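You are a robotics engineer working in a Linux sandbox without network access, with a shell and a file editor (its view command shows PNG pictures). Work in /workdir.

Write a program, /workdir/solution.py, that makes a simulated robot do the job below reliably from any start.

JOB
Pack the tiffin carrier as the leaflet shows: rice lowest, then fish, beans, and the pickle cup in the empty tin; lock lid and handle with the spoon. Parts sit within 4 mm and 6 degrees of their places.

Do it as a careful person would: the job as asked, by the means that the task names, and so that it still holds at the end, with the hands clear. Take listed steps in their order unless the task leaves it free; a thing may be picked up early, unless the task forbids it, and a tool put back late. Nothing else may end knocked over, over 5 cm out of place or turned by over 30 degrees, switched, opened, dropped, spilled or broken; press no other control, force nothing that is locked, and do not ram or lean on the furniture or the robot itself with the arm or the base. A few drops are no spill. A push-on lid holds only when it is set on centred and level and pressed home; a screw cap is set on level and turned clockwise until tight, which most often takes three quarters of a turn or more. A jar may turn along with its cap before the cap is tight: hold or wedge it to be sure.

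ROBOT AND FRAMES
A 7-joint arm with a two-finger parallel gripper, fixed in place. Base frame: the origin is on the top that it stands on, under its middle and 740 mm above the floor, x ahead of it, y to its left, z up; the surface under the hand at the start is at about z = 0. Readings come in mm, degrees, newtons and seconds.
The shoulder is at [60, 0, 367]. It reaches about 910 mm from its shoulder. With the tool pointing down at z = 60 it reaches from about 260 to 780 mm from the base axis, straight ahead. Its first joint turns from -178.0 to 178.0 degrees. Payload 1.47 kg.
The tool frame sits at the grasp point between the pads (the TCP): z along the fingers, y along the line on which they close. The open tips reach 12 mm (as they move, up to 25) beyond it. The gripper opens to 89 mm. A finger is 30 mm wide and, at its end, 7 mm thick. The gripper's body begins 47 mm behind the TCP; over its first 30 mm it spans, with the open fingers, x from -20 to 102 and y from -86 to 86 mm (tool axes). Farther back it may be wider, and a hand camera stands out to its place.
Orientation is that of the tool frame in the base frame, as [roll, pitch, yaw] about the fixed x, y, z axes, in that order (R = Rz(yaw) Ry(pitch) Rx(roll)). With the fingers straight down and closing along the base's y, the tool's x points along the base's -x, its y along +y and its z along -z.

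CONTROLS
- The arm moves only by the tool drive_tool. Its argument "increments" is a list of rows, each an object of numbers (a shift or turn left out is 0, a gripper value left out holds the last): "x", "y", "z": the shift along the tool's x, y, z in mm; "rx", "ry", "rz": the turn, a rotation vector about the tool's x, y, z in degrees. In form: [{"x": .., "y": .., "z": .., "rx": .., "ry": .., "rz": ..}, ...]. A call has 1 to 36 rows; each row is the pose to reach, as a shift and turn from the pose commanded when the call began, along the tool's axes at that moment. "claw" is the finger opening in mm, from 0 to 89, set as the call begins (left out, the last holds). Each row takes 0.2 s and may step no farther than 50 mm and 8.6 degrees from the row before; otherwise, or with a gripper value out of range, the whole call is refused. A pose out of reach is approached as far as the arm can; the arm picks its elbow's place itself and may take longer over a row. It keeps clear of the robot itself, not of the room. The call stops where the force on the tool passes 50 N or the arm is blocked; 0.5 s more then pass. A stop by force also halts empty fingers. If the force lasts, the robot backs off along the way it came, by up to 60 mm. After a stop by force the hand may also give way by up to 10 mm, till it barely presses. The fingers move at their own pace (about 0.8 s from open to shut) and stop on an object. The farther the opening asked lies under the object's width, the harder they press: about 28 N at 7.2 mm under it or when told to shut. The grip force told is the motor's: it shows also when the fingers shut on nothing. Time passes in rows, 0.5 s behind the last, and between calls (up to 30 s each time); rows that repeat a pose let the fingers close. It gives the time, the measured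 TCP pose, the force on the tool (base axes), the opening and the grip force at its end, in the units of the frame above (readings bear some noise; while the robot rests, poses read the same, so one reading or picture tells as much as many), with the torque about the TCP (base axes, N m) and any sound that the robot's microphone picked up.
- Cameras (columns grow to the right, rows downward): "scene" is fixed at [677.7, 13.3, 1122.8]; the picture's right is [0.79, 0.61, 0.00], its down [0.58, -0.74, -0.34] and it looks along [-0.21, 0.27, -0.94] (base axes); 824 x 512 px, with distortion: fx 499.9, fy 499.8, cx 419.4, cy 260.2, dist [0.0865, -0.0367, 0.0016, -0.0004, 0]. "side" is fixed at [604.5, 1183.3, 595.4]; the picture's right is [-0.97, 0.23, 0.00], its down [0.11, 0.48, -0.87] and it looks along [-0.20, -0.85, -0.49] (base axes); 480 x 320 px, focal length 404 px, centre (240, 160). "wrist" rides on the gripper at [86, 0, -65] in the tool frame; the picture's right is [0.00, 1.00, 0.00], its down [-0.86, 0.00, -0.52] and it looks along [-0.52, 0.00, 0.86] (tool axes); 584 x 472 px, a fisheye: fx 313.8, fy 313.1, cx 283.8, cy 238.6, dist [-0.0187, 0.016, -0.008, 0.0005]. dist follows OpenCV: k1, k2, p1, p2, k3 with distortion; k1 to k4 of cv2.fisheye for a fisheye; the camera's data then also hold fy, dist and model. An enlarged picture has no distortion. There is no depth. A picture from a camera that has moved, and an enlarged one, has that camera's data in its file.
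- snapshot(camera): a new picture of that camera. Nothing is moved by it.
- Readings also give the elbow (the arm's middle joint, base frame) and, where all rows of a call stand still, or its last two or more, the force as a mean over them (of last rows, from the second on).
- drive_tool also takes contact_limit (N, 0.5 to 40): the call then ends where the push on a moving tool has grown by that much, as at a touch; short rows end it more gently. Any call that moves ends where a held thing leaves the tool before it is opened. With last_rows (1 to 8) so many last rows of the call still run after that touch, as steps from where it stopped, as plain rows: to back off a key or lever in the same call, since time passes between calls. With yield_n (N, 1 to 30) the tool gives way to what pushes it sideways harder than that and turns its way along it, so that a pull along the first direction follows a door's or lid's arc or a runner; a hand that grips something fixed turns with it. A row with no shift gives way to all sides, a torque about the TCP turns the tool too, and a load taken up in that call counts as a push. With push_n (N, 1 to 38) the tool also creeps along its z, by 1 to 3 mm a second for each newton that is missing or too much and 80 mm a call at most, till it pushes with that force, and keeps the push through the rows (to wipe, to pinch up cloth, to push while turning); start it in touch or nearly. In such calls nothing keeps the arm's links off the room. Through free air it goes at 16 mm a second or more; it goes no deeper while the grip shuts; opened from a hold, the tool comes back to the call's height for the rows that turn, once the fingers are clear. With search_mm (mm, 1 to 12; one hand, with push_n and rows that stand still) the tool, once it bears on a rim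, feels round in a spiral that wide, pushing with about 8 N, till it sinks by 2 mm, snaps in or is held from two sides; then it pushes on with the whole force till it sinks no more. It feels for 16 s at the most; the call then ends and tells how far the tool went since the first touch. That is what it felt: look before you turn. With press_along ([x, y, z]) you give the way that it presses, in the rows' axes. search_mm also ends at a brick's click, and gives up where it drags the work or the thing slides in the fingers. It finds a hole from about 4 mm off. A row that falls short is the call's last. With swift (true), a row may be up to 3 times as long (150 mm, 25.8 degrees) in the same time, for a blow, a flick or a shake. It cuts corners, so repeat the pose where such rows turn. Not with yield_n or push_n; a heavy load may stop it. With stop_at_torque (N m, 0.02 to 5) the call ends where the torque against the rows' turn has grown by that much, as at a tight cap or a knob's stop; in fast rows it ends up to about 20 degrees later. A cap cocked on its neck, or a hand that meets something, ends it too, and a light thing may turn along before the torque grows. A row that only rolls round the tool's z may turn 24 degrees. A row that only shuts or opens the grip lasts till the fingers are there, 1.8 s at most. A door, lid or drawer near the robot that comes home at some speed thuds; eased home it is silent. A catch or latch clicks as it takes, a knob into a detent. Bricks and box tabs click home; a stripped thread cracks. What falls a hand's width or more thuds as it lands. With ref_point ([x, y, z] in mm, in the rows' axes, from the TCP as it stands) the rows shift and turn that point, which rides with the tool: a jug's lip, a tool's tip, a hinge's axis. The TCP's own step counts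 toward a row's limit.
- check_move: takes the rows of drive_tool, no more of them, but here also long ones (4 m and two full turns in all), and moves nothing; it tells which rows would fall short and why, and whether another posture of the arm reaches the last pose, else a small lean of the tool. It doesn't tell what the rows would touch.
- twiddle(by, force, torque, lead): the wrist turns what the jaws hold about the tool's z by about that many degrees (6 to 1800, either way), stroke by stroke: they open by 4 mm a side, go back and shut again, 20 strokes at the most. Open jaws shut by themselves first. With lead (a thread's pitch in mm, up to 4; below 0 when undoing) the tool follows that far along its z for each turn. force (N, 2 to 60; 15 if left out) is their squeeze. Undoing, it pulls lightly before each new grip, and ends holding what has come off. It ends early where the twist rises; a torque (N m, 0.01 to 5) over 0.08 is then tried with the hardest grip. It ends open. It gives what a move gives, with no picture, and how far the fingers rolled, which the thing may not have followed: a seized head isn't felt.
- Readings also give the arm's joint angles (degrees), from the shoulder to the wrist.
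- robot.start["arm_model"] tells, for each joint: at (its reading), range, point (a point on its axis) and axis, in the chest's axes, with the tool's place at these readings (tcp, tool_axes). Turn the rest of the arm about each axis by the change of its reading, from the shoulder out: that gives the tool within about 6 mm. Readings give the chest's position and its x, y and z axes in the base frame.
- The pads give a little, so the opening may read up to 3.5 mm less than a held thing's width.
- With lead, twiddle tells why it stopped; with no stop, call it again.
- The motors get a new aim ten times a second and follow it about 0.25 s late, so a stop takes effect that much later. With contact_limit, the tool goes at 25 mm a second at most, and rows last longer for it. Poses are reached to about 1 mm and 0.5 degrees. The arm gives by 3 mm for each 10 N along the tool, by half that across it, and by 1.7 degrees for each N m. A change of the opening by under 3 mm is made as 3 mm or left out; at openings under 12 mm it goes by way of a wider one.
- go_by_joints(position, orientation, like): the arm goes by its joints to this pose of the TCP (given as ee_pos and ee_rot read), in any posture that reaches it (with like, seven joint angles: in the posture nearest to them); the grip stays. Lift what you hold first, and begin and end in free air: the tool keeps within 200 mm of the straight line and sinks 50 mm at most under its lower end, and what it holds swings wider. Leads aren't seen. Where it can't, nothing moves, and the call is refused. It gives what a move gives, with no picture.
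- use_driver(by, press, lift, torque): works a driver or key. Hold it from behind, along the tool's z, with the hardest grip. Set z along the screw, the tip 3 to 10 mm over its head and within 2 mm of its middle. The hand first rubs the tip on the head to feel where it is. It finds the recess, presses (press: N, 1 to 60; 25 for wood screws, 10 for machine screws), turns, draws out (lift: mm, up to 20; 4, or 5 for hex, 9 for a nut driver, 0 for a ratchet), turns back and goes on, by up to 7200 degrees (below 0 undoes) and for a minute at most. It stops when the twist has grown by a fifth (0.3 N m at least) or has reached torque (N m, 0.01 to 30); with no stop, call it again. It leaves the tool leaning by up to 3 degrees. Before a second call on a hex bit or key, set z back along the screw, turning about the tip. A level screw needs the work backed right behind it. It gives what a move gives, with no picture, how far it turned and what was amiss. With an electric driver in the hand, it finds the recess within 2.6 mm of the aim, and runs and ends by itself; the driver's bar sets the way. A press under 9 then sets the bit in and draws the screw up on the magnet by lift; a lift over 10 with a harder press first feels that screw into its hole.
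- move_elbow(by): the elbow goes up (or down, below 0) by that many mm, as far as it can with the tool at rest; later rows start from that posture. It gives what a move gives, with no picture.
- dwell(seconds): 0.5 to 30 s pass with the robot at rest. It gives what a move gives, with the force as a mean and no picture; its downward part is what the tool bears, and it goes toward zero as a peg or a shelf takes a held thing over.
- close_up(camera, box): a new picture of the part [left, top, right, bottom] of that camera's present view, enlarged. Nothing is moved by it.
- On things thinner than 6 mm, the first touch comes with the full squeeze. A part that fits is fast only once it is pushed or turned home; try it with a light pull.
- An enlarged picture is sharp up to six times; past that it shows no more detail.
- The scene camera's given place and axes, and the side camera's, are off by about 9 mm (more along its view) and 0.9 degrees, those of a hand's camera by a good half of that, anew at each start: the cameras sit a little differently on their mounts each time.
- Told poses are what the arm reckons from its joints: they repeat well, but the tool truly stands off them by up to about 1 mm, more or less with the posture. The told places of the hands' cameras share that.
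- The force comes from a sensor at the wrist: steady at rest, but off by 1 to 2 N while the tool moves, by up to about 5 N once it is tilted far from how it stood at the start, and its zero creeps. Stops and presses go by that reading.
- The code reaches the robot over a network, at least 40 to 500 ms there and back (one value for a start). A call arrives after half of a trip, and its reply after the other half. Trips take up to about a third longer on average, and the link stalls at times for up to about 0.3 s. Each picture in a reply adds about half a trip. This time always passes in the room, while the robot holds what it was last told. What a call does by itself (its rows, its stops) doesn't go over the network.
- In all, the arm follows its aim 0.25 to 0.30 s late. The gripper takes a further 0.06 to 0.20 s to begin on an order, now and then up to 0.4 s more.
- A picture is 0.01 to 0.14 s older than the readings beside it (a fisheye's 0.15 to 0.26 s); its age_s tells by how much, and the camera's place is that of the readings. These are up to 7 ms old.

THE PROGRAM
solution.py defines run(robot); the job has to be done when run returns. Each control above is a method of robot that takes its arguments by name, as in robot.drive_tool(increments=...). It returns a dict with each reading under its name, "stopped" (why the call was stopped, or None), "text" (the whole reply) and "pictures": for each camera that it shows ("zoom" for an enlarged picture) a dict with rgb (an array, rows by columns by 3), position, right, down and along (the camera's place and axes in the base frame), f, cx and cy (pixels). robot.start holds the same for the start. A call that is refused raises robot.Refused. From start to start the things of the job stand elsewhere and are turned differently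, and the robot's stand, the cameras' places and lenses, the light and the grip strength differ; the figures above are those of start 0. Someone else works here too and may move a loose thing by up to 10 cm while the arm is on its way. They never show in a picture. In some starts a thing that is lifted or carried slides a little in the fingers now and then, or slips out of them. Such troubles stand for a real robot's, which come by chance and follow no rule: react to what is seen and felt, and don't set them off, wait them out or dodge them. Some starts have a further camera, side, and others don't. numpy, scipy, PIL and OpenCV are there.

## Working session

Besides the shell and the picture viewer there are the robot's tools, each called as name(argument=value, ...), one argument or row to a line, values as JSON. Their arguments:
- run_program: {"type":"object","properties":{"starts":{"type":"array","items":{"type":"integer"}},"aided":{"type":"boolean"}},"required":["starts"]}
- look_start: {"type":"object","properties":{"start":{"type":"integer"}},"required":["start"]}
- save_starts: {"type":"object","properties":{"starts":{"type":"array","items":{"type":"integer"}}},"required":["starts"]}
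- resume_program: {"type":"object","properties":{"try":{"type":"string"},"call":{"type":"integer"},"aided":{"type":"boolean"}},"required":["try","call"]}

Start 0 reads:
clock: 0.0
ee_pos: [429.0, -4.5, 344.0]
ee_rot: [179.9, 0.1, -180.0]
ft_force: [0.0, 0.0, 0.0]
ft_torque: [0.0, 0.0, 0.0]
grip_width: 88.8
grip_force: 0.0
joint angles: [77.3, -50.7, -59.3, 131.0, -42.1, 83.2, -143.5]
elbow: [57.9, -214.8, 572.9]
chest position: [0.1, -0.0, 367.2]
chest axes: [[1.0, 0.0004, 0.0], [-0.0004, 1.0, 0.0], [0.0, 0.0, 1.0]]
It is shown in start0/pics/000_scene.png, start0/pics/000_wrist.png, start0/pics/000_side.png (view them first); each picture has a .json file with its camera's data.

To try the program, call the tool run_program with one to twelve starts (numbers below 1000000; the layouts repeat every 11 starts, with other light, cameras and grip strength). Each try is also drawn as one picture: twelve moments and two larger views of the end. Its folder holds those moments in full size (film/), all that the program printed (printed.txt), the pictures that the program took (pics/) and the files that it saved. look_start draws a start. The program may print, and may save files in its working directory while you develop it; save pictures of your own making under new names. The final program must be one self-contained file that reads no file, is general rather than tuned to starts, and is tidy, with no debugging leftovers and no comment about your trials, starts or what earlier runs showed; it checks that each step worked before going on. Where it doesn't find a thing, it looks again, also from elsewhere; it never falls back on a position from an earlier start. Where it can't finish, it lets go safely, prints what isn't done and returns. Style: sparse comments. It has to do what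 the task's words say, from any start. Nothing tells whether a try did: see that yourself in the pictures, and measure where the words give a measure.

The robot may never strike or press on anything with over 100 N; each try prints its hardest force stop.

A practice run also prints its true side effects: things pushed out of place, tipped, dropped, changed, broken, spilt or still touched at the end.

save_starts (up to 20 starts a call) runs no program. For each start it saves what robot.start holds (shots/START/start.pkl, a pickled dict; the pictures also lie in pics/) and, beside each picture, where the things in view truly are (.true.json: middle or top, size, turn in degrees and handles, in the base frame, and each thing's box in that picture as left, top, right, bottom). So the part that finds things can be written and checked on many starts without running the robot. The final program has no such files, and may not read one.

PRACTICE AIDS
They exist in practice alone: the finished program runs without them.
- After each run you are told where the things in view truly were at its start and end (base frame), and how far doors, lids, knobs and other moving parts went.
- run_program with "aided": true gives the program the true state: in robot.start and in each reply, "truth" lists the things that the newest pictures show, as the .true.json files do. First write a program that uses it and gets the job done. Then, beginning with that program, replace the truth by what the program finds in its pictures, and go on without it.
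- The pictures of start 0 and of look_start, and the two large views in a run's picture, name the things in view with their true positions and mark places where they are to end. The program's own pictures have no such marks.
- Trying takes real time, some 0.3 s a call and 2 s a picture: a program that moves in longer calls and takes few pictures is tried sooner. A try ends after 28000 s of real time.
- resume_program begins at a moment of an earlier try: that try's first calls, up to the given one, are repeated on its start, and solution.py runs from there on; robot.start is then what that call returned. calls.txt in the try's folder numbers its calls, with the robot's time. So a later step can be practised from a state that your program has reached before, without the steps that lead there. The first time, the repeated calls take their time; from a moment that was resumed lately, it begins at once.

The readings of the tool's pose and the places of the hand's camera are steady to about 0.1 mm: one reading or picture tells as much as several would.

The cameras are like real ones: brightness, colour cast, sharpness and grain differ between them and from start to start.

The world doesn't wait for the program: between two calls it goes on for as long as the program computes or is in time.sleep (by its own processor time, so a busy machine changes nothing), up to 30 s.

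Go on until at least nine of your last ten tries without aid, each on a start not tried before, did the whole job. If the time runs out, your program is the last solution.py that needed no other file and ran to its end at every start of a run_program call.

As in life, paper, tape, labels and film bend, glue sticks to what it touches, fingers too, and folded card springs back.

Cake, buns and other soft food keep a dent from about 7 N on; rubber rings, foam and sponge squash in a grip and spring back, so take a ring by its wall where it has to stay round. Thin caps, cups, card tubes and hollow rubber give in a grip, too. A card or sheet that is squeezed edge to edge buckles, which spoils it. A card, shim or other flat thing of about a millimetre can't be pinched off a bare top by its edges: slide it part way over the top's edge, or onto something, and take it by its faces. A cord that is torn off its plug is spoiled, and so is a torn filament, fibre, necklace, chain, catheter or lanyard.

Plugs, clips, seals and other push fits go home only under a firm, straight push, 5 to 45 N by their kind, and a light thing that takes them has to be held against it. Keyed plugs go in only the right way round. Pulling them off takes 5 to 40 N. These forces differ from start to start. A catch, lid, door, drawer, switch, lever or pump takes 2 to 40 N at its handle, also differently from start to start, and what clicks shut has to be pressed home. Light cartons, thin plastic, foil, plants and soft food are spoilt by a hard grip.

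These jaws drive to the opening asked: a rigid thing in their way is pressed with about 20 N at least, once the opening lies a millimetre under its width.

```bash
cd /workdir; ls -laR . | head -50; cat start0/pics/*.json; nproc; free -g; python3 -c "import cv2, numpy, scipy; print(cv2.__version__, numpy.__version__, scipy.__version__)"
```

```text
.:
total 16
drwxr-xr-x  4 agent agent 4096 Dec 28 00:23 .
drwxr-xr-x 22 root  root  4096 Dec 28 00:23 ..
drwxr-xr-x  2 agent agent 4096 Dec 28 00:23 pics
drwxr-xr-x  3 agent agent 4096 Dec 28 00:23 start0

./pics:
total 8
drwxr-xr-x 2 agent agent 4096 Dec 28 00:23 .
drwxr-xr-x 4 agent agent 4096 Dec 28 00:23 ..

./start0:
total 12
drwxr-xr-x 3 agent agent 4096 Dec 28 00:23 .
drwxr-xr-x 4 agent agent 4096 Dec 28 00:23 ..
drwxr-xr-x 2 agent agent 4096 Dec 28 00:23 pics

./start0/pics:
total 1312
drwxr-xr-x 2 agent agent   4096 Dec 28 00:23 .
drwxr-xr-x 3 agent agent   4096 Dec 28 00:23 ..
-rw-r--r-- 1 agent agent    269 Jan  1  1970 000_scene.json
-rw-r--r-- 1 agent agent 667837 Jan  1  1970 000_scene.png
-rw-r--r-- 1 agent agent    194 Jan  1  1970 000_side.json
-rw-r--r-- 1 agent agent 263824 Jan  1  1970 000_side.png
-rw-r--r-- 1 agent agent    268 Jan  1  1970 000_wrist.json
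-rw-r--r-- 1 agent agent 382563 Jan  1  1970 000_wrist.png
{"position": [677.7, 13.3, 1122.8], "right": [0.79, 0.6131, 0.0], "down": [0.577, -0.7434, -0.3384], "along": [-0.2075, 0.2673, -0.941], "f": 499.9, "cx": 419.4, "cy": 260.2, "fy": 499.8, "dist": [0.0865, -0.0367, 0.0016, -0.0004, 0], "model": "radial", "age_s": 0.045}{"position": [604.5, 1183.3, 595.4], "right": [-0.973, 0.2309, 0.0], "down": [0.1131, 0.4763, -0.872], "along": [-0.2014, -0.8484, -0.4895], "f": 404.4, "cx": 240.0, "cy": 160.0, "age_s": 0.047}{"position": [342.9, -4.3, 408.1], "right": [-0.0014, 1.0, -0.0013], "down": [0.8556, 0.0019, 0.5178], "along": [0.5178, -0.0004, -0.8556], "f": 313.8, "cx": 283.8, "cy": 238.6, "fy": 313.1, "dist": [-0.0187, 0.016, -0.008, 0.0005], "model": "fisheye", "age_s": 0.244}2
               total        used        free      shared  buff/cache   available
Mem:               3           0           3           0           0           3
Swap:              0           0           0
4.12.0 2.3.5 1.16.1
```

View /workdir/start0/pics/000_scene.png

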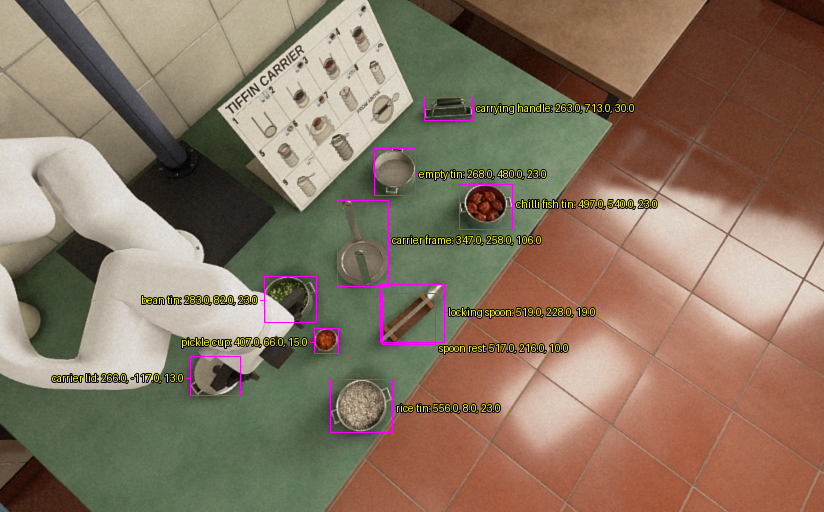

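View /workdir/start0/pics/000_wrist.png

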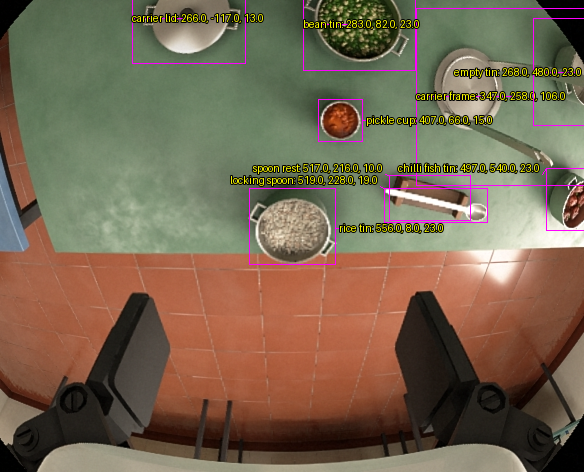

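View /workdir/start0/pics/000_side.png

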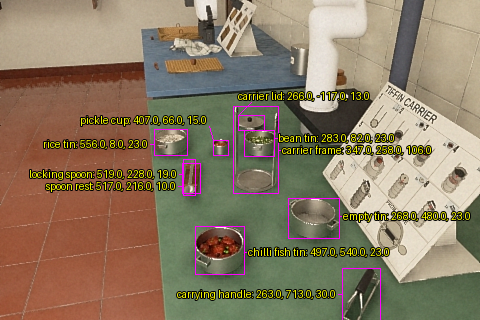

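save_starts(
  starts=[0,1,2,3,4,5,6,7,8,9,10],
)

```text
shots/0: start.pkl, pics/000_scene.true.json, pics/000_wrist.true.json, pics/000_side.true.json
shots/1: start.pkl, pics/000_scene.true.json, pics/000_wrist.true.json, pics/000_side.true.json
shots/2: start.pkl, pics/000_scene.true.json, pics/000_wrist.true.json, pics/000_side.true.json
shots/3: start.pkl, pics/000_scene.true.json, pics/000_wrist.true.json, pics/000_side.true.json
shots/4: start.pkl, pics/000_scene.true.json, pics/000_wrist.true.json, pics/000_side.true.json
shots/5: start.pkl, pics/000_scene.true.json, pics/000_wrist.true.json, pics/000_side.true.json
shots/6: start.pkl, pics/000_scene.true.json, pics/000_wrist.true.json, pics/000_side.true.json
shots/7: start.pkl, pics/000_scene.true.json, pics/000_wrist.true.json, pics/000_side.true.json
shots/8: start.pkl, pics/000_scene.true.json, pics/000_wrist.true.json, pics/000_side.true.json
shots/9: start.pkl, pics/000_scene.true.json, pics/000_wrist.true.json, pics/000_side.true.json
shots/10: start.pkl, pics/000_scene.true.json, pics/000_wrist.true.json, pics/000_side.true.json
```

look_start(
  start=1,
)

```text
clock: 0.0
ee_pos: [377.8, -357.0, 292.7]
ee_rot: [180.0, 0.0, 180.0]
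ft_force: [0.0, 0.0, 0.0]
ft_torque: [0.0, 0.0, 0.0]
grip_width: 88.8
grip_force: 0.1
joint angles: [-47.7, 3.6, -0.7, 118.6, 0.1, 57.8, 131.7]
elbow: [106.7, -52.9, 656.0]
chest position: [0.0, -0.0, 366.9]
chest axes: [[1.0, -0.0002, 0.0], [0.0002, 1.0, 0.0], [0.0, 0.0, 1.0]]
pictures: runs/002_start1/pics/000_scene.png, runs/002_start1/pics/000_wrist.png, runs/002_start1/pics/000_side.png
```

```bash
cd /workdir; cat shots/0/pics/000_scene.true.json; echo; python3 -c "
import pickle
d=pickle.load(open('shots/0/start.pkl','rb'))
for k,v in d.items():
    if k=='pictures':
        for c,p in v.items(): print(c,{a:(b.shape if hasattr(b,'shape') and a=='rgb' else b) for a,b in p.items()})
    else: print(k,v)
"
```

```text
{"time_s": 0.0, "things": [{"name": "carrier frame", "centre": [347.0, 258.0, 106.0], "size": [120.0, 120.0, 212.0], "yaw": -38.0, "tilt": 0, "foot_top_z": [0.0, 212.0], "box": [337, 200, 388, 286]}, {"name": "rice tin", "centre": [556.0, 8.0, 23.0], "size": [123.0, 100.0, 45.0], "yaw": 59.0, "tilt": 0, "foot_top_z": [0.0, 45.0], "box": [330, 379, 392, 432]}, {"name": "chilli fish tin", "centre": [497.0, 540.0, 23.0], "size": [123.0, 100.0, 45.0], "yaw": -136.0, "tilt": 0, "foot_top_z": [0.0, 45.0], "box": [459, 184, 512, 229]}, {"name": "bean tin", "centre": [283.0, 82.0, 23.0], "size": [123.0, 100.0, 45.0], "yaw": 65.0, "tilt": 0, "foot_top_z": [0.0, 45.0], "box": [264, 276, 316, 322]}, {"name": "empty tin", "centre": [268.0, 480.0, 23.0], "size": [123.0, 100.0, 45.0], "yaw": -59.0, "tilt": 0, "foot_top_z": [0.0, 45.0], "box": [374, 148, 415, 195]}, {"name": "pickle cup", "centre": [407.0, 66.0, 15.0], "size": [48.0, 48.0, 30.0], "yaw": -23.0, "tilt": 0, "foot_top_z": [0.0, 30.0], "box": [314, 328, 338, 353]}, {"name": "carrier lid", "centre": [266.0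, -117.0, 13.0], "size": [123.0, 100.0, 25.0], "yaw": 79.0, "tilt": 0, "foot_top_z": [0.0, 25.0], "box": [190, 356, 240, 395]}, {"name": "carrying handle", "centre": [263.0, 713.0, 30.0], "size": [123.0, 30.0, 61.0], "yaw": 42.0, "tilt": 0, "foot_top_z": [0.0, 61.0], "box": [424, 97, 472, 120]}, {"name": "locking spoon", "centre": [519.0, 228.0, 19.0], "size": [188.0, 30.0, 8.0], "yaw": 80.0, "tilt": 0, "foot_top_z": [15.0, 23.0], "box": [380, 284, 444, 342]}, {"name": "spoon rest", "centre": [517.0, 216.0, 10.0], "size": [125.0, 40.0, 20.0], "yaw": 80.0, "tilt": 0, "foot_top_z": [0.0, 20.0], "box": [382, 293, 435, 344]}]}
stopped None
text clock: 0.0
ee_pos: [429.0, -4.5, 344.0]
ee_rot: [179.9, 0.1, -180.0]
ft_force: [0.0, 0.0, 0.0]
ft_torque: [0.0, 0.0, 0.0]
grip_width: 88.8
grip_force: 0.0
joint angles: [77.3, -50.7, -59.3, 131.0, -42.1, 83.2, -143.5]
elbow: [57.9, -214.8, 572.9]
chest position: [0.1, -0.0, 367.2]
chest axes: [[1.0, 0.0004, 0.0], [-0.0004, 1.0, 0.0], [0.0, 0.0, 1.0]]
clock 0.0
ee_pos [429.0, -4.5, 344.0]
ee_rot [179.9, 0.1, -180.0]
ft_force [0.0, 0.0, 0.0]
ft_torque [0.0, 0.0, 0.0]
grip_width 88.8
grip_force 0.0
joint angles [77.3, -50.7, -59.3, 131.0, -42.1, 83.2, -143.5]
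elbow [57.9, -214.8, 572.9]
chest position [0.1, -0.0, 367.2]
chest axes [[1.0, 0.0004, 0.0], [-0.0004, 1.0, 0.0], [0.0, 0.0, 1.0]]
scene {'position': array([ 677.7,   13.3, 1122.8]), 'right': array([0.79  , 0.6131, 0.    ]), 'down': array([ 0.577 , -0.7434, -0.3384]), 'along': array([-0.2075,  0.2673, -0.941 ]), 'f': 499.9, 'cx': 419.4, 'cy': 260.2, 'fy': 499.8, 'dist': array([ 0.0865, -0.0367,  0.0016, -0.0004,  0.    ]), 'model': 'radial', 'age_s': 0.045, 'rgb': (512, 824, 3)}
wrist {'position': array([342.9,  -4.3, 408.1]), 'right': array([-0.0014,  1.    , -0.0013]), 'down': array([0.8556, 0.0019, 0.5178]), 'along': array([ 5.178e-01, -4.000e-04, -8.556e-01]), 'f': 313.8, 'cx': 283.8, 'cy': 238.6, 'fy': 313.1, 'dist': array([-0.0187,  0.016 , -0.008 ,  0.0005]), 'model': 'fisheye', 'age_s': 0.244, 'rgb': (472, 584, 3)}
side {'position': array([ 604.5, 1183.3,  595.4]), 'right': array([-0.973 ,  0.2309,  0.    ]), 'down': array([ 0.1131,  0.4763, -0.872 ]), 'along': array([-0.2014, -0.8484, -0.4895]), 'f': 404.4, 'cx': 240.0, 'cy': 160.0, 'age_s': 0.047, 'rgb': (320, 480, 3)}
arm_model {'at': [77.28, -50.74, -59.27, 130.97, -42.07, 83.23, -143.47], 'range': [[-175.0, 175.0], [-116.0, 118.0], [-175.0, 175.0], [-3.0, 181.0], [-175.0, 175.0], [-95.0, 178.0], [-175.0, 175.0]], 'point': [[60.0, 0.0, 0.0], [60.0, 0.0, 0.0], [10.0, -221.3, 185.4], [57.8, -214.7, 206.2], [367.6, -50.2, 223.6], [367.6, -50.2, 223.6], [428.8, -4.9, 126.7]], 'axis': [[0.0, 0.0, 1.0], [-0.9754, 0.2202, 0.0], [-0.1705, -0.7553, 0.6328], [-0.3787, 0.6431, 0.6656], [0.7987, 0.5905, -0.1162], [-0.5945, 0.8041, 0.0002], [0.0012, 0.0011, -1.0]], 'slides': [False, False, False, False, False, False, False], 'tcp': [429.0, -4.8, -23.1], 'tool_axes': [[-1.0, 0.0009, -0.0012], [0.0009, 1.0, 0.0011], [0.0012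, 0.0011, -1.0]]}
```

View /workdir/runs/002_start1/pics/000_scene.png

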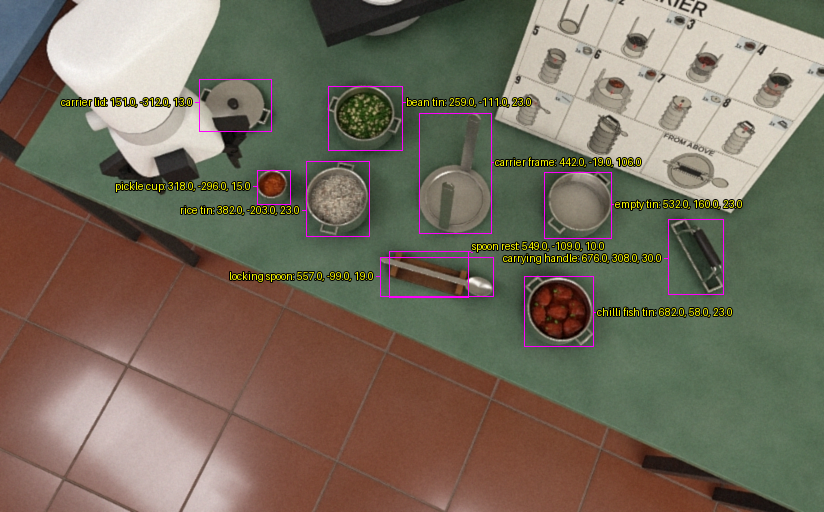

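View /workdir/runs/002_start1/pics/000_wrist.png

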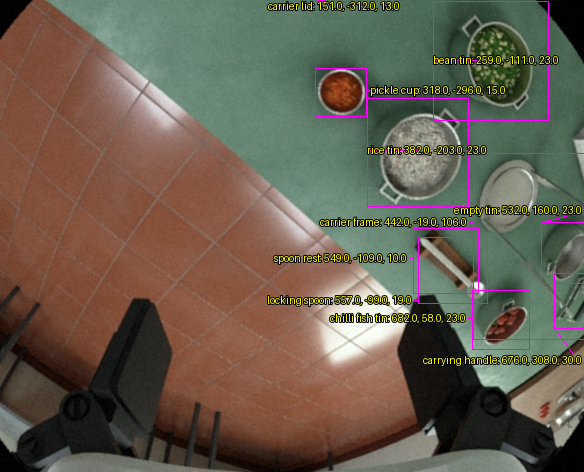

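```bash
cd /workdir; python3 -c "
import json,pickle,numpy as np,cv2
ims=[]
for s in range(11):
    d=pickle.load(open(f'shots/{s}/start.pkl','rb'))
    print('start',s,d['ee_pos'],d['ee_rot'],d['joint angles'],list(d['pictures']),[p['rgb'].shape for p in d['pictures'].values()], d['pictures']['scene']['position'],d['pictures']['scene']['f'],d['chest position'])
    T={}
    for c in ['scene','wrist','side']:
        try:
            for t in json.load(open(f'shots/{s}/pics/000_{c}.true.json'))['things']: T.setdefault(t['name'],(t,c))
        except Exception as e: pass
    for n,(t,c) in T.items():
        print('   ',n,t['centre'],t['size'],t['yaw'],'r=%.0f'%np.hypot(*t['centre'][:2]),c, {k:v for k,v in t.items() if k not in ['name','centre','size','yaw','box','tilt','foot_top_z']})
    ims.append(cv2.resize(d['pictures']['scene']['rgb'],(824,512))[:,:,::-1])
ims.append(ims[0]*0)
for k in range(3):
    cv2.imwrite(f'pics/m{k}.png',np.vstack([np.hstack(ims[4*k:4*k+2]),np.hstack(ims[4*k+2:4*k+4])]))
"
```

```text
start 0 [429.0, -4.5, 344.0] [179.9, 0.1, -180.0] [77.3, -50.7, -59.3, 131.0, -42.1, 83.2, -143.5] ['scene', 'wrist', 'side'] [(512, 824, 3), (472, 584, 3), (320, 480, 3)] [ 677.7   13.3 1122.8] 499.9 [0.1, -0.0, 367.2]
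    carrier frame [347.0, 258.0, 106.0] [120.0, 120.0, 212.0] -38.0 r=432 scene {}
    rice tin [556.0, 8.0, 23.0] [123.0, 100.0, 45.0] 59.0 r=556 scene {}
    chilli fish tin [497.0, 540.0, 23.0] [123.0, 100.0, 45.0] -136.0 r=734 scene {}
    bean tin [283.0, 82.0, 23.0] [123.0, 100.0, 45.0] 65.0 r=295 scene {}
    empty tin [268.0, 480.0, 23.0] [123.0, 100.0, 45.0] -59.0 r=550 scene {}
    pickle cup [407.0, 66.0, 15.0] [48.0, 48.0, 30.0] -23.0 r=412 scene {}
    carrier lid [266.0, -117.0, 13.0] [123.0, 100.0, 25.0] 79.0 r=291 scene {}
    carrying handle [263.0, 713.0, 30.0] [123.0, 30.0, 61.0] 42.0 r=760 scene {}
    locking spoon [519.0, 228.0, 19.0] [188.0, 30.0, 8.0] 80.0 r=567 scene {}
    spoon rest [517.0, 216.0, 10.0] [125.0, 40.0, 20.0] 80.0 r=560 scene {}
start 1 [377.8, -357.0, 292.7] [180.0, 0.0, 180.0] [-47.7, 3.6, -0.7, 118.6, 0.1, 57.8, 131.7] ['scene', 'wrist', 'side'] [(512, 824, 3), (472, 584, 3), (320, 480, 3)] [ 796.4 -218.4 1118. ] 682.8 [0.0, -0.0, 366.9]
    carrier frame [442.0, -19.0, 106.0] [120.0, 120.0, 212.0] -41.0 r=442 scene {}
    rice tin [382.0, -203.0, 23.0] [123.0, 100.0, 45.0] 146.0 r=433 scene {}
    chilli fish tin [682.0, 58.0, 23.0] [123.0, 100.0, 45.0] 20.0 r=684 scene {}
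    bean tin [259.0, -111.0, 23.0] [123.0, 100.0, 45.0] 49.0 r=282 scene {}
    empty tin [532.0, 160.0, 23.0] [123.0, 100.0, 45.0] -66.0 r=556 scene {}
    pickle cup [318.0, -296.0, 15.0] [48.0, 48.0, 30.0] -68.0 r=434 scene {}
    carrier lid [151.0, -312.0, 13.0] [123.0, 100.0, 25.0] -131.0 r=347 scene {}
    carrying handle [676.0, 308.0, 30.0] [123.0, 30.0, 61.0] -178.0 r=743 scene {}
    locking spoon [557.0, -99.0, 19.0] [188.0, 30.0, 8.0] 53.0 r=566 scene {}
    spoon rest [549.0, -109.0, 10.0] [125.0, 40.0, 20.0] 53.0 r=560 scene {}
start 2 [410.8, 121.2, 333.4] [-180.0, 0.0, 180.0] [73.9, -29.8, -47.7, 134.2, -23.2, 68.6, -140.8] ['scene', 'wrist', 'side'] [(512, 824, 3), (472, 584, 3), (320, 480, 3)] [ 633.3  -33.8 1127.3] 474.4 [0.2, -0.0, 367.2]
    carrier frame [423.0, 133.0, 106.0] [120.0, 120.0, 212.0] -64.0 r=443 scene {}
    rice tin [403.0, -111.0, 23.0] [123.0, 100.0, 45.0] 32.0 r=418 scene {}
    chilli fish tin [750.0, 219.0, 23.0] [123.0, 100.0, 45.0] 69.0 r=781 scene {}
    bean tin [240.0, 75.0, 23.0] [123.0, 100.0, 45.0] 47.0 r=251 scene {}
    empty tin [586.0, 258.0, 23.0] [123.0, 100.0, 45.0] -128.0 r=640 scene {}
    pickle cup [295.0, -322.0, 15.0] [48.0, 48.0, 30.0] -143.0 r=437 scene {}
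    carrier lid [227.0, -198.0, 13.0] [123.0, 100.0, 25.0] 15.0 r=301 scene {}
    carrying handle [661.0, 400.0, 30.0] [123.0, 30.0, 61.0] 55.0 r=773 scene {}
    locking spoon [558.0, -8.0, 19.0] [188.0, 30.0, 8.0] 38.0 r=558 scene {}
    spoon rest [548.0, -16.0, 10.0] [125.0, 40.0, 20.0] 38.0 r=548 scene {}
    leaflet [377.0, 462.0, 133.0] [420.0, 193.0, 265.0] 51.0 r=596 scene {}
start 3 [395.4, 356.8, 345.4] [-180.0, 0.1, -180.0] [40.8, 3.1, 6.1, 110.3, -0.4, 66.5, -132.9] ['scene', 'wrist', 'side'] [(512, 824, 3), (472, 584, 3), (320, 480, 3)] [ 689.6 -144.8 1040.6] 590.2 [-0.1, 0.1, 367.2]
    carrier frame [432.0, 105.0, 106.0] [120.0, 120.0, 212.0] 41.0 r=445 scene {}
    rice tin [385.0, -80.0, 23.0] [123.0, 100.0, 45.0] -101.0 r=393 scene {}
    chilli fish tin [703.0, 281.0, 23.0] [123.0, 100.0, 45.0] -151.0 r=757 scene {}
    bean tin [236.0, 54.0, 23.0] [123.0, 100.0, 45.0] 48.0 r=242 scene {}
    empty tin [512.0, 220.0, 23.0] [123.0, 100.0, 45.0] -40.0 r=557 scene {}
    pickle cup [349.0, -281.0, 15.0] [48.0, 48.0, 30.0] 140.0 r=448 scene {}
    carrier lid [181.0, -150.0, 13.0] [123.0, 100.0, 25.0] 91.0 r=235 scene {}
    carrying handle [553.0, 407.0, 30.0] [123.0, 30.0, 61.0] -81.0 r=687 scene {}
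    locking spoon [617.0, 8.0, 19.0] [188.0, 30.0, 8.0] 43.0 r=617 scene {}
    leaflet [315.0, 430.0, 133.0] [420.0, 193.0, 265.0] 42.0 r=533 scene {}
start 4 [145.2, -453.4, 372.7] [-180.0, 0.0, 180.0] [-81.4, -3.0, 2.0, 112.7, 0.1, 70.3, 100.5] ['scene', 'wrist', 'side'] [(512, 824, 3), (472, 584, 3), (320, 480, 3)] [ 441.4 -561.2 1067.4] 435.0 [-0.0, -0.1, 367.1]
    carrier frame [489.0, -241.0, 106.0] [120.0, 120.0, 212.0] 140.0 r=545 scene {}
    rice tin [183.0, -179.0, 23.0] [123.0, 100.0, 45.0] 141.0 r=256 scene {}
    chilli fish tin [705.0, -524.0, 23.0] [123.0, 100.0, 45.0] -131.0 r=878 scene {}
    bean tin [410.0, -92.0, 23.0] [123.0, 100.0, 45.0] 140.0 r=420 scene {}
    empty tin [629.0, -368.0, 23.0] [123.0, 100.0, 45.0] 158.0 r=729 scene {}
    pickle cup [358.0, -270.0, 15.0] [48.0, 48.0, 30.0] 119.0 r=448 scene {}
    carrier lid [257.0, 84.0, 13.0] [123.0, 100.0, 25.0] -44.0 r=270 scene {}
    carrying handle [493.0, -460.0, 30.0] [123.0, 30.0, 61.0] 20.0 r=674 scene {}
    locking spoon [287.0, -376.0, 19.0] [188.0, 30.0, 8.0] -54.0 r=473 scene {}
    spoon rest [280.0, -366.0, 10.0] [125.0, 40.0, 20.0] -54.0 r=461 scene {}
start 5 [166.3, 411.1, 303.0] [180.0, 0.0, -180.0] [68.6, -7.0, 6.7, 128.7, 1.0, 58.3, -105.3] ['scene', 'wrist', 'side'] [(512, 824, 3), (472, 584, 3), (320, 480, 3)] [ 576.1  201.3 1117.4] 582.2 [-0.0, 0.1, 366.9]
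    carrier frame [354.0, 261.0, 106.0] [120.0, 120.0, 212.0] -111.0 r=440 scene {}
    rice tin [453.0, 60.0, 23.0] [123.0, 100.0, 45.0] -164.0 r=457 scene {}
    chilli fish tin [453.0, 456.0, 23.0] [123.0, 100.0, 45.0] -156.0 r=643 scene {}
    bean tin [274.0, 75.0, 23.0] [123.0, 100.0, 45.0] -93.0 r=284 scene {}
    empty tin [251.0, 471.0, 23.0] [123.0, 100.0, 45.0] 166.0 r=534 scene {}
    pickle cup [506.0, -92.0, 15.0] [48.0, 48.0, 30.0] 167.0 r=514 scene {}
    carrier lid [239.0, -129.0, 13.0] [123.0, 100.0, 25.0] 92.0 r=272 scene {}
    carrying handle [442.0, 650.0, 30.0] [123.0, 30.0, 61.0] -69.0 r=786 scene {}
    locking spoon [485.0, 264.0, 19.0] [188.0, 30.0, 8.0] 83.0 r=552 scene {}
    leaflet [16.0, 477.0, 133.0] [420.0, 193.0, 265.0] 88.0 r=477 scene {}
start 6 [416.9, 201.8, 368.9] [180.0, 0.0, 179.9] [61.0, -14.8, -28.5, 123.4, -7.4, 69.8, -144.1] ['scene', 'wrist', 'side'] [(512, 824, 3), (472, 584, 3), (320, 480, 3)] [ 670.9 -107.4 1095.5] 602.4 [-0.2, -0.2, 367.1]
    carrier frame [469.0, 60.0, 106.0] [120.0, 120.0, 212.0] -24.0 r=473 scene {}
    rice tin [403.0, -206.0, 23.0] [123.0, 100.0, 45.0] -120.0 r=453 scene {}
    chilli fish tin [659.0, 136.0, 23.0] [123.0, 100.0, 45.0] 75.0 r=673 scene {}
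    bean tin [281.0, -44.0, 23.0] [123.0, 100.0, 45.0] 52.0 r=284 scene {}
    empty tin [552.0, 250.0, 23.0] [123.0, 100.0, 45.0] 32.0 r=606 scene {}
    pickle cup [215.0, -336.0, 15.0] [48.0, 48.0, 30.0] 119.0 r=399 scene {}
    carrier lid [131.0, -180.0, 13.0] [123.0, 100.0, 25.0] 55.0 r=223 scene {}
    carrying handle [727.0, 319.0, 30.0] [123.0, 30.0, 61.0] -13.0 r=794 scene {}
    locking spoon [553.0, -68.0, 19.0] [188.0, 30.0, 8.0] 55.0 r=557 scene {}
    leaflet [259.0, 329.0, 133.0] [420.0, 193.0, 265.0] 62.0 r=419 scene {}
start 7 [66.9, 472.5, 345.7] [180.0, 0.1, -179.9] [83.7, -0.2, 5.4, 114.0, -0.1, 66.1, -90.8] ['scene', 'wrist', 'side'] [(512, 824, 3), (472, 584, 3), (320, 480, 3)] [ 413.4  162.6 1171.8] 433.3 [-0.2, 0.1, 366.9]
    carrier frame [243.0, 305.0, 106.0] [120.0, 120.0, 212.0] -180.0 r=390 scene {}
    rice tin [481.0, 11.0, 23.0] [123.0, 100.0, 45.0] 126.0 r=481 scene {}
    chilli fish tin [435.0, 470.0, 23.0] [123.0, 100.0, 45.0] 34.0 r=640 scene {}
    bean tin [205.0, 116.0, 23.0] [123.0, 100.0, 45.0] 55.0 r=236 scene {}
    empty tin [252.0, 489.0, 23.0] [123.0, 100.0, 45.0] 136.0 r=550 scene {}
    pickle cup [366.0, -161.0, 15.0] [48.0, 48.0, 30.0] -33.0 r=400 scene {}
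    carrier lid [249.0, -116.0, 13.0] [123.0, 100.0, 25.0] 78.0 r=275 scene {}
    carrying handle [216.0, 726.0, 30.0] [123.0, 30.0, 61.0] 18.0 r=757 scene {}
    locking spoon [356.0, 237.0, 19.0] [188.0, 30.0, 8.0] 77.0 r=428 scene {}
    leaflet [22.0, 476.0, 133.0] [420.0, 193.0, 265.0] 95.0 r=477 scene {}
start 8 [446.3, 122.5, 296.2] [-180.0, 0.0, -180.0] [92.9, -30.5, -67.8, 131.5, -31.4, 64.7, -137.2] ['scene', 'wrist', 'side'] [(512, 824, 3), (472, 584, 3), (320, 480, 3)] [ 434.6 -534.1 1074.6] 648.8 [0.1, 0.0, 366.8]
    carrier frame [481.0, -152.0, 106.0] [120.0, 120.0, 212.0] -64.0 r=504 scene {}
    rice tin [264.0, -346.0, 23.0] [123.0, 100.0, 45.0] 150.0 r=435 scene {}
    chilli fish tin [616.0, -299.0, 23.0] [123.0, 100.0, 45.0] 179.0 r=685 scene {}
    bean tin [283.0, -178.0, 23.0] [123.0, 100.0, 45.0] 10.0 r=334 scene {}
    empty tin [658.0, -127.0, 23.0] [123.0, 100.0, 45.0] -15.0 r=670 scene {}
    pickle cup [97.0, -410.0, 15.0] [48.0, 48.0, 30.0] -9.0 r=421 scene {}
    carrier lid [56.0, -308.0, 13.0] [123.0, 100.0, 25.0] -3.0 r=313 scene {}
    carrying handle [808.0, -288.0, 30.0] [123.0, 30.0, 61.0] 155.0 r=858 scene {}
    locking spoon [522.0, -415.0, 19.0] [188.0, 30.0, 8.0] -12.0 r=667 scene {}
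    leaflet [620.0, 97.0, 133.0] [420.0, 193.0, 265.0] 13.0 r=628 scene {}
start 9 [445.5, -127.3, 308.0] [180.0, 0.1, -180.0] [-106.2, -51.9, 70.1, 127.9, 48.7, 80.3, 122.6] ['scene', 'wrist', 'side'] [(512, 824, 3), (472, 584, 3), (320, 480, 3)] [ 562.2 -240.8 1102.5] 641.4 [0.1, -0.2, 366.9]
    carrier frame [442.0, 45.0, 106.0] [120.0, 120.0, 212.0] -35.0 r=444 scene {}
    rice tin [336.0, -207.0, 23.0] [123.0, 100.0, 45.0] -33.0 r=395 scene {}
    chilli fish tin [670.0, 80.0, 23.0] [123.0, 100.0, 45.0] -151.0 r=675 scene {}
    bean tin [294.0, -34.0, 23.0] [123.0, 100.0, 45.0] -128.0 r=296 scene {}
    empty tin [565.0, 172.0, 23.0] [123.0, 100.0, 45.0] 39.0 r=591 scene {}
    pickle cup [304.0, -380.0, 15.0] [48.0, 48.0, 30.0] 86.0 r=487 scene {}
    carrier lid [164.0, -337.0, 13.0] [123.0, 100.0, 25.0] 84.0 r=375 scene {}
    carrying handle [771.0, 171.0, 30.0] [123.0, 30.0, 61.0] 118.0 r=790 scene {}
    locking spoon [522.0, -75.0, 19.0] [188.0, 30.0, 8.0] 42.0 r=527 scene {}
    spoon rest [513.0, -83.0, 10.0] [125.0, 40.0, 20.0] 42.0 r=520 scene {}
start 10 [454.5, -89.8, 272.8] [-180.0, 0.0, -179.9] [-102.2, -54.8, 74.3, 131.2, 53.7, 77.7, 125.6] ['scene', 'wrist', 'side'] [(512, 824, 3), (472, 584, 3), (320, 480, 3)] [ 557.9  293.9 1101.2] 433.3 [-0.1, -0.1, 367.0]
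    carrier frame [369.0, 171.0, 106.0] [120.0, 120.0, 212.0] -75.0 r=407 scene {}
    rice tin [521.0, -22.0, 23.0] [123.0, 100.0, 45.0] -158.0 r=521 scene {}
    chilli fish tin [491.0, 418.0, 23.0] [123.0, 100.0, 45.0] -95.0 r=645 scene {}
    bean tin [293.0, 18.0, 23.0] [123.0, 100.0, 45.0] 90.0 r=294 scene {}
    empty tin [345.0, 362.0, 23.0] [123.0, 100.0, 45.0] 94.0 r=500 scene {}
    pickle cup [549.0, -144.0, 15.0] [48.0, 48.0, 30.0] 93.0 r=568 scene {}
    carrier lid [268.0, -167.0, 13.0] [123.0, 100.0, 25.0] 92.0 r=316 scene {}
    carrying handle [482.0, 570.0, 30.0] [123.0, 30.0, 61.0] -10.0 r=746 scene {}
    locking spoon [529.0, 232.0, 19.0] [188.0, 30.0, 8.0] 94.0 r=578 scene {}
    spoon rest [530.0, 220.0, 10.0] [125.0, 40.0, 20.0] 94.0 r=574 scene {}
```

View /workdir/pics/m0.png

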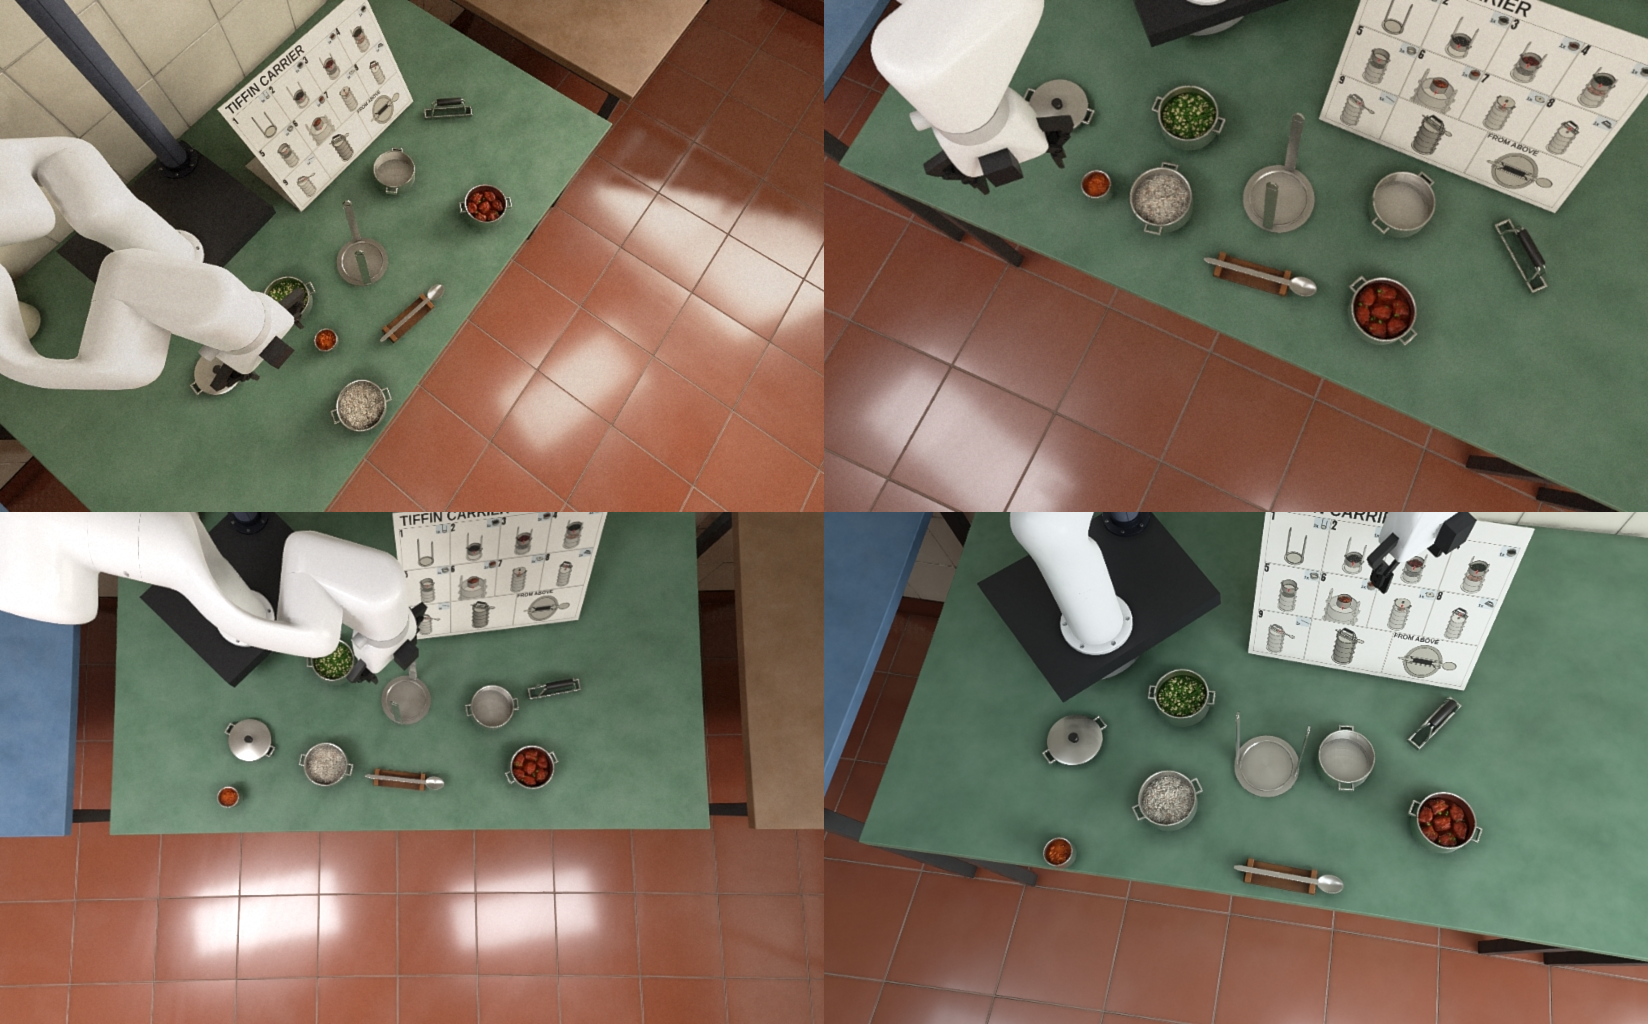

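View /workdir/pics/m1.png

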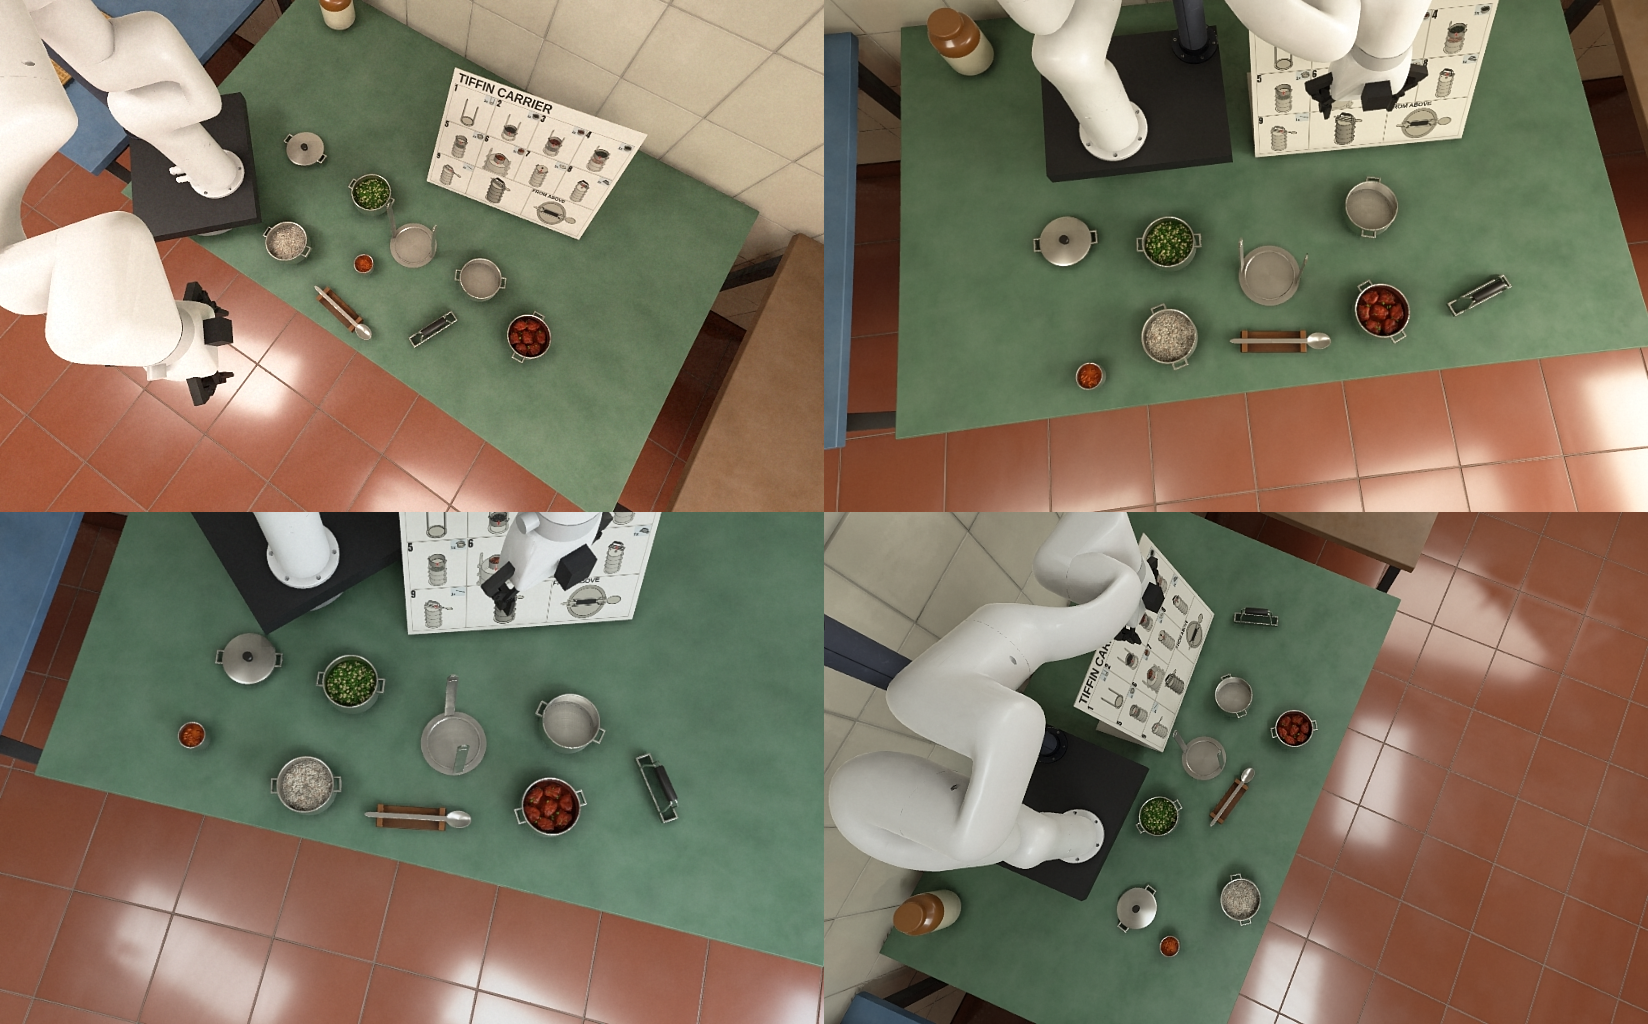

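View /workdir/pics/m2.png

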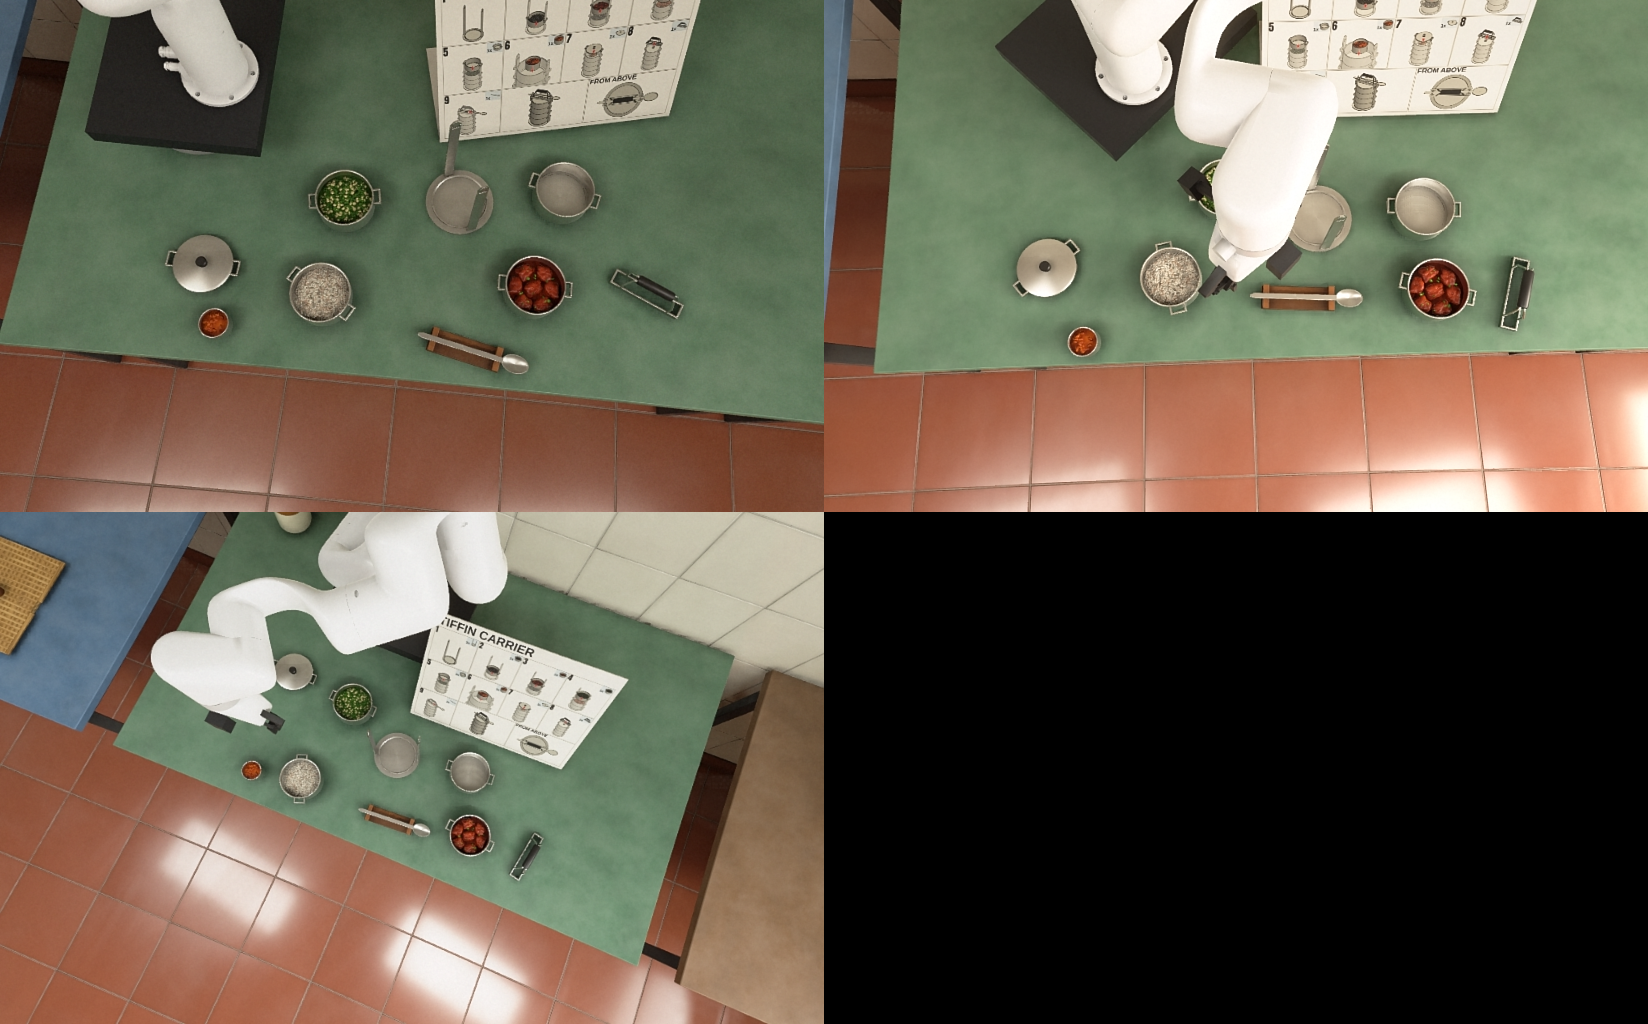

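```bash
cd /workdir; cat > solution.py <<'EOF'
import numpy as np, cv2
def run(robot):
    print(robot.start.keys())
    print(robot.start.get('truth'))
    def z(name, cam, box):
        r = robot.close_up(camera=cam, box=box)
        p = r['pictures']['zoom']
        print(name, {k:(v.shape if k=='rgb' else v) for k,v in p.items()})
        print(r['text'])
        cv2.imwrite(name+'.png', p['rgb'][:,:,::-1])
    z('leaf','scene',[420,0,720,190])
    z('leaf2','scene',[420,90,570,190])
    z('leaf3','scene',[540,90,690,190])
    z('frame','scene',[390,190,510,300])
    z('handle','scene',[570,170,660,250])
    z('spoon','scene',[400,330,530,400])
    z('lid','scene',[200,190,300,270])
    z('empty','scene',[480,200,570,290])
    z('side','side',[0,0,480,320])
EOF
```

```text
(no output)
```

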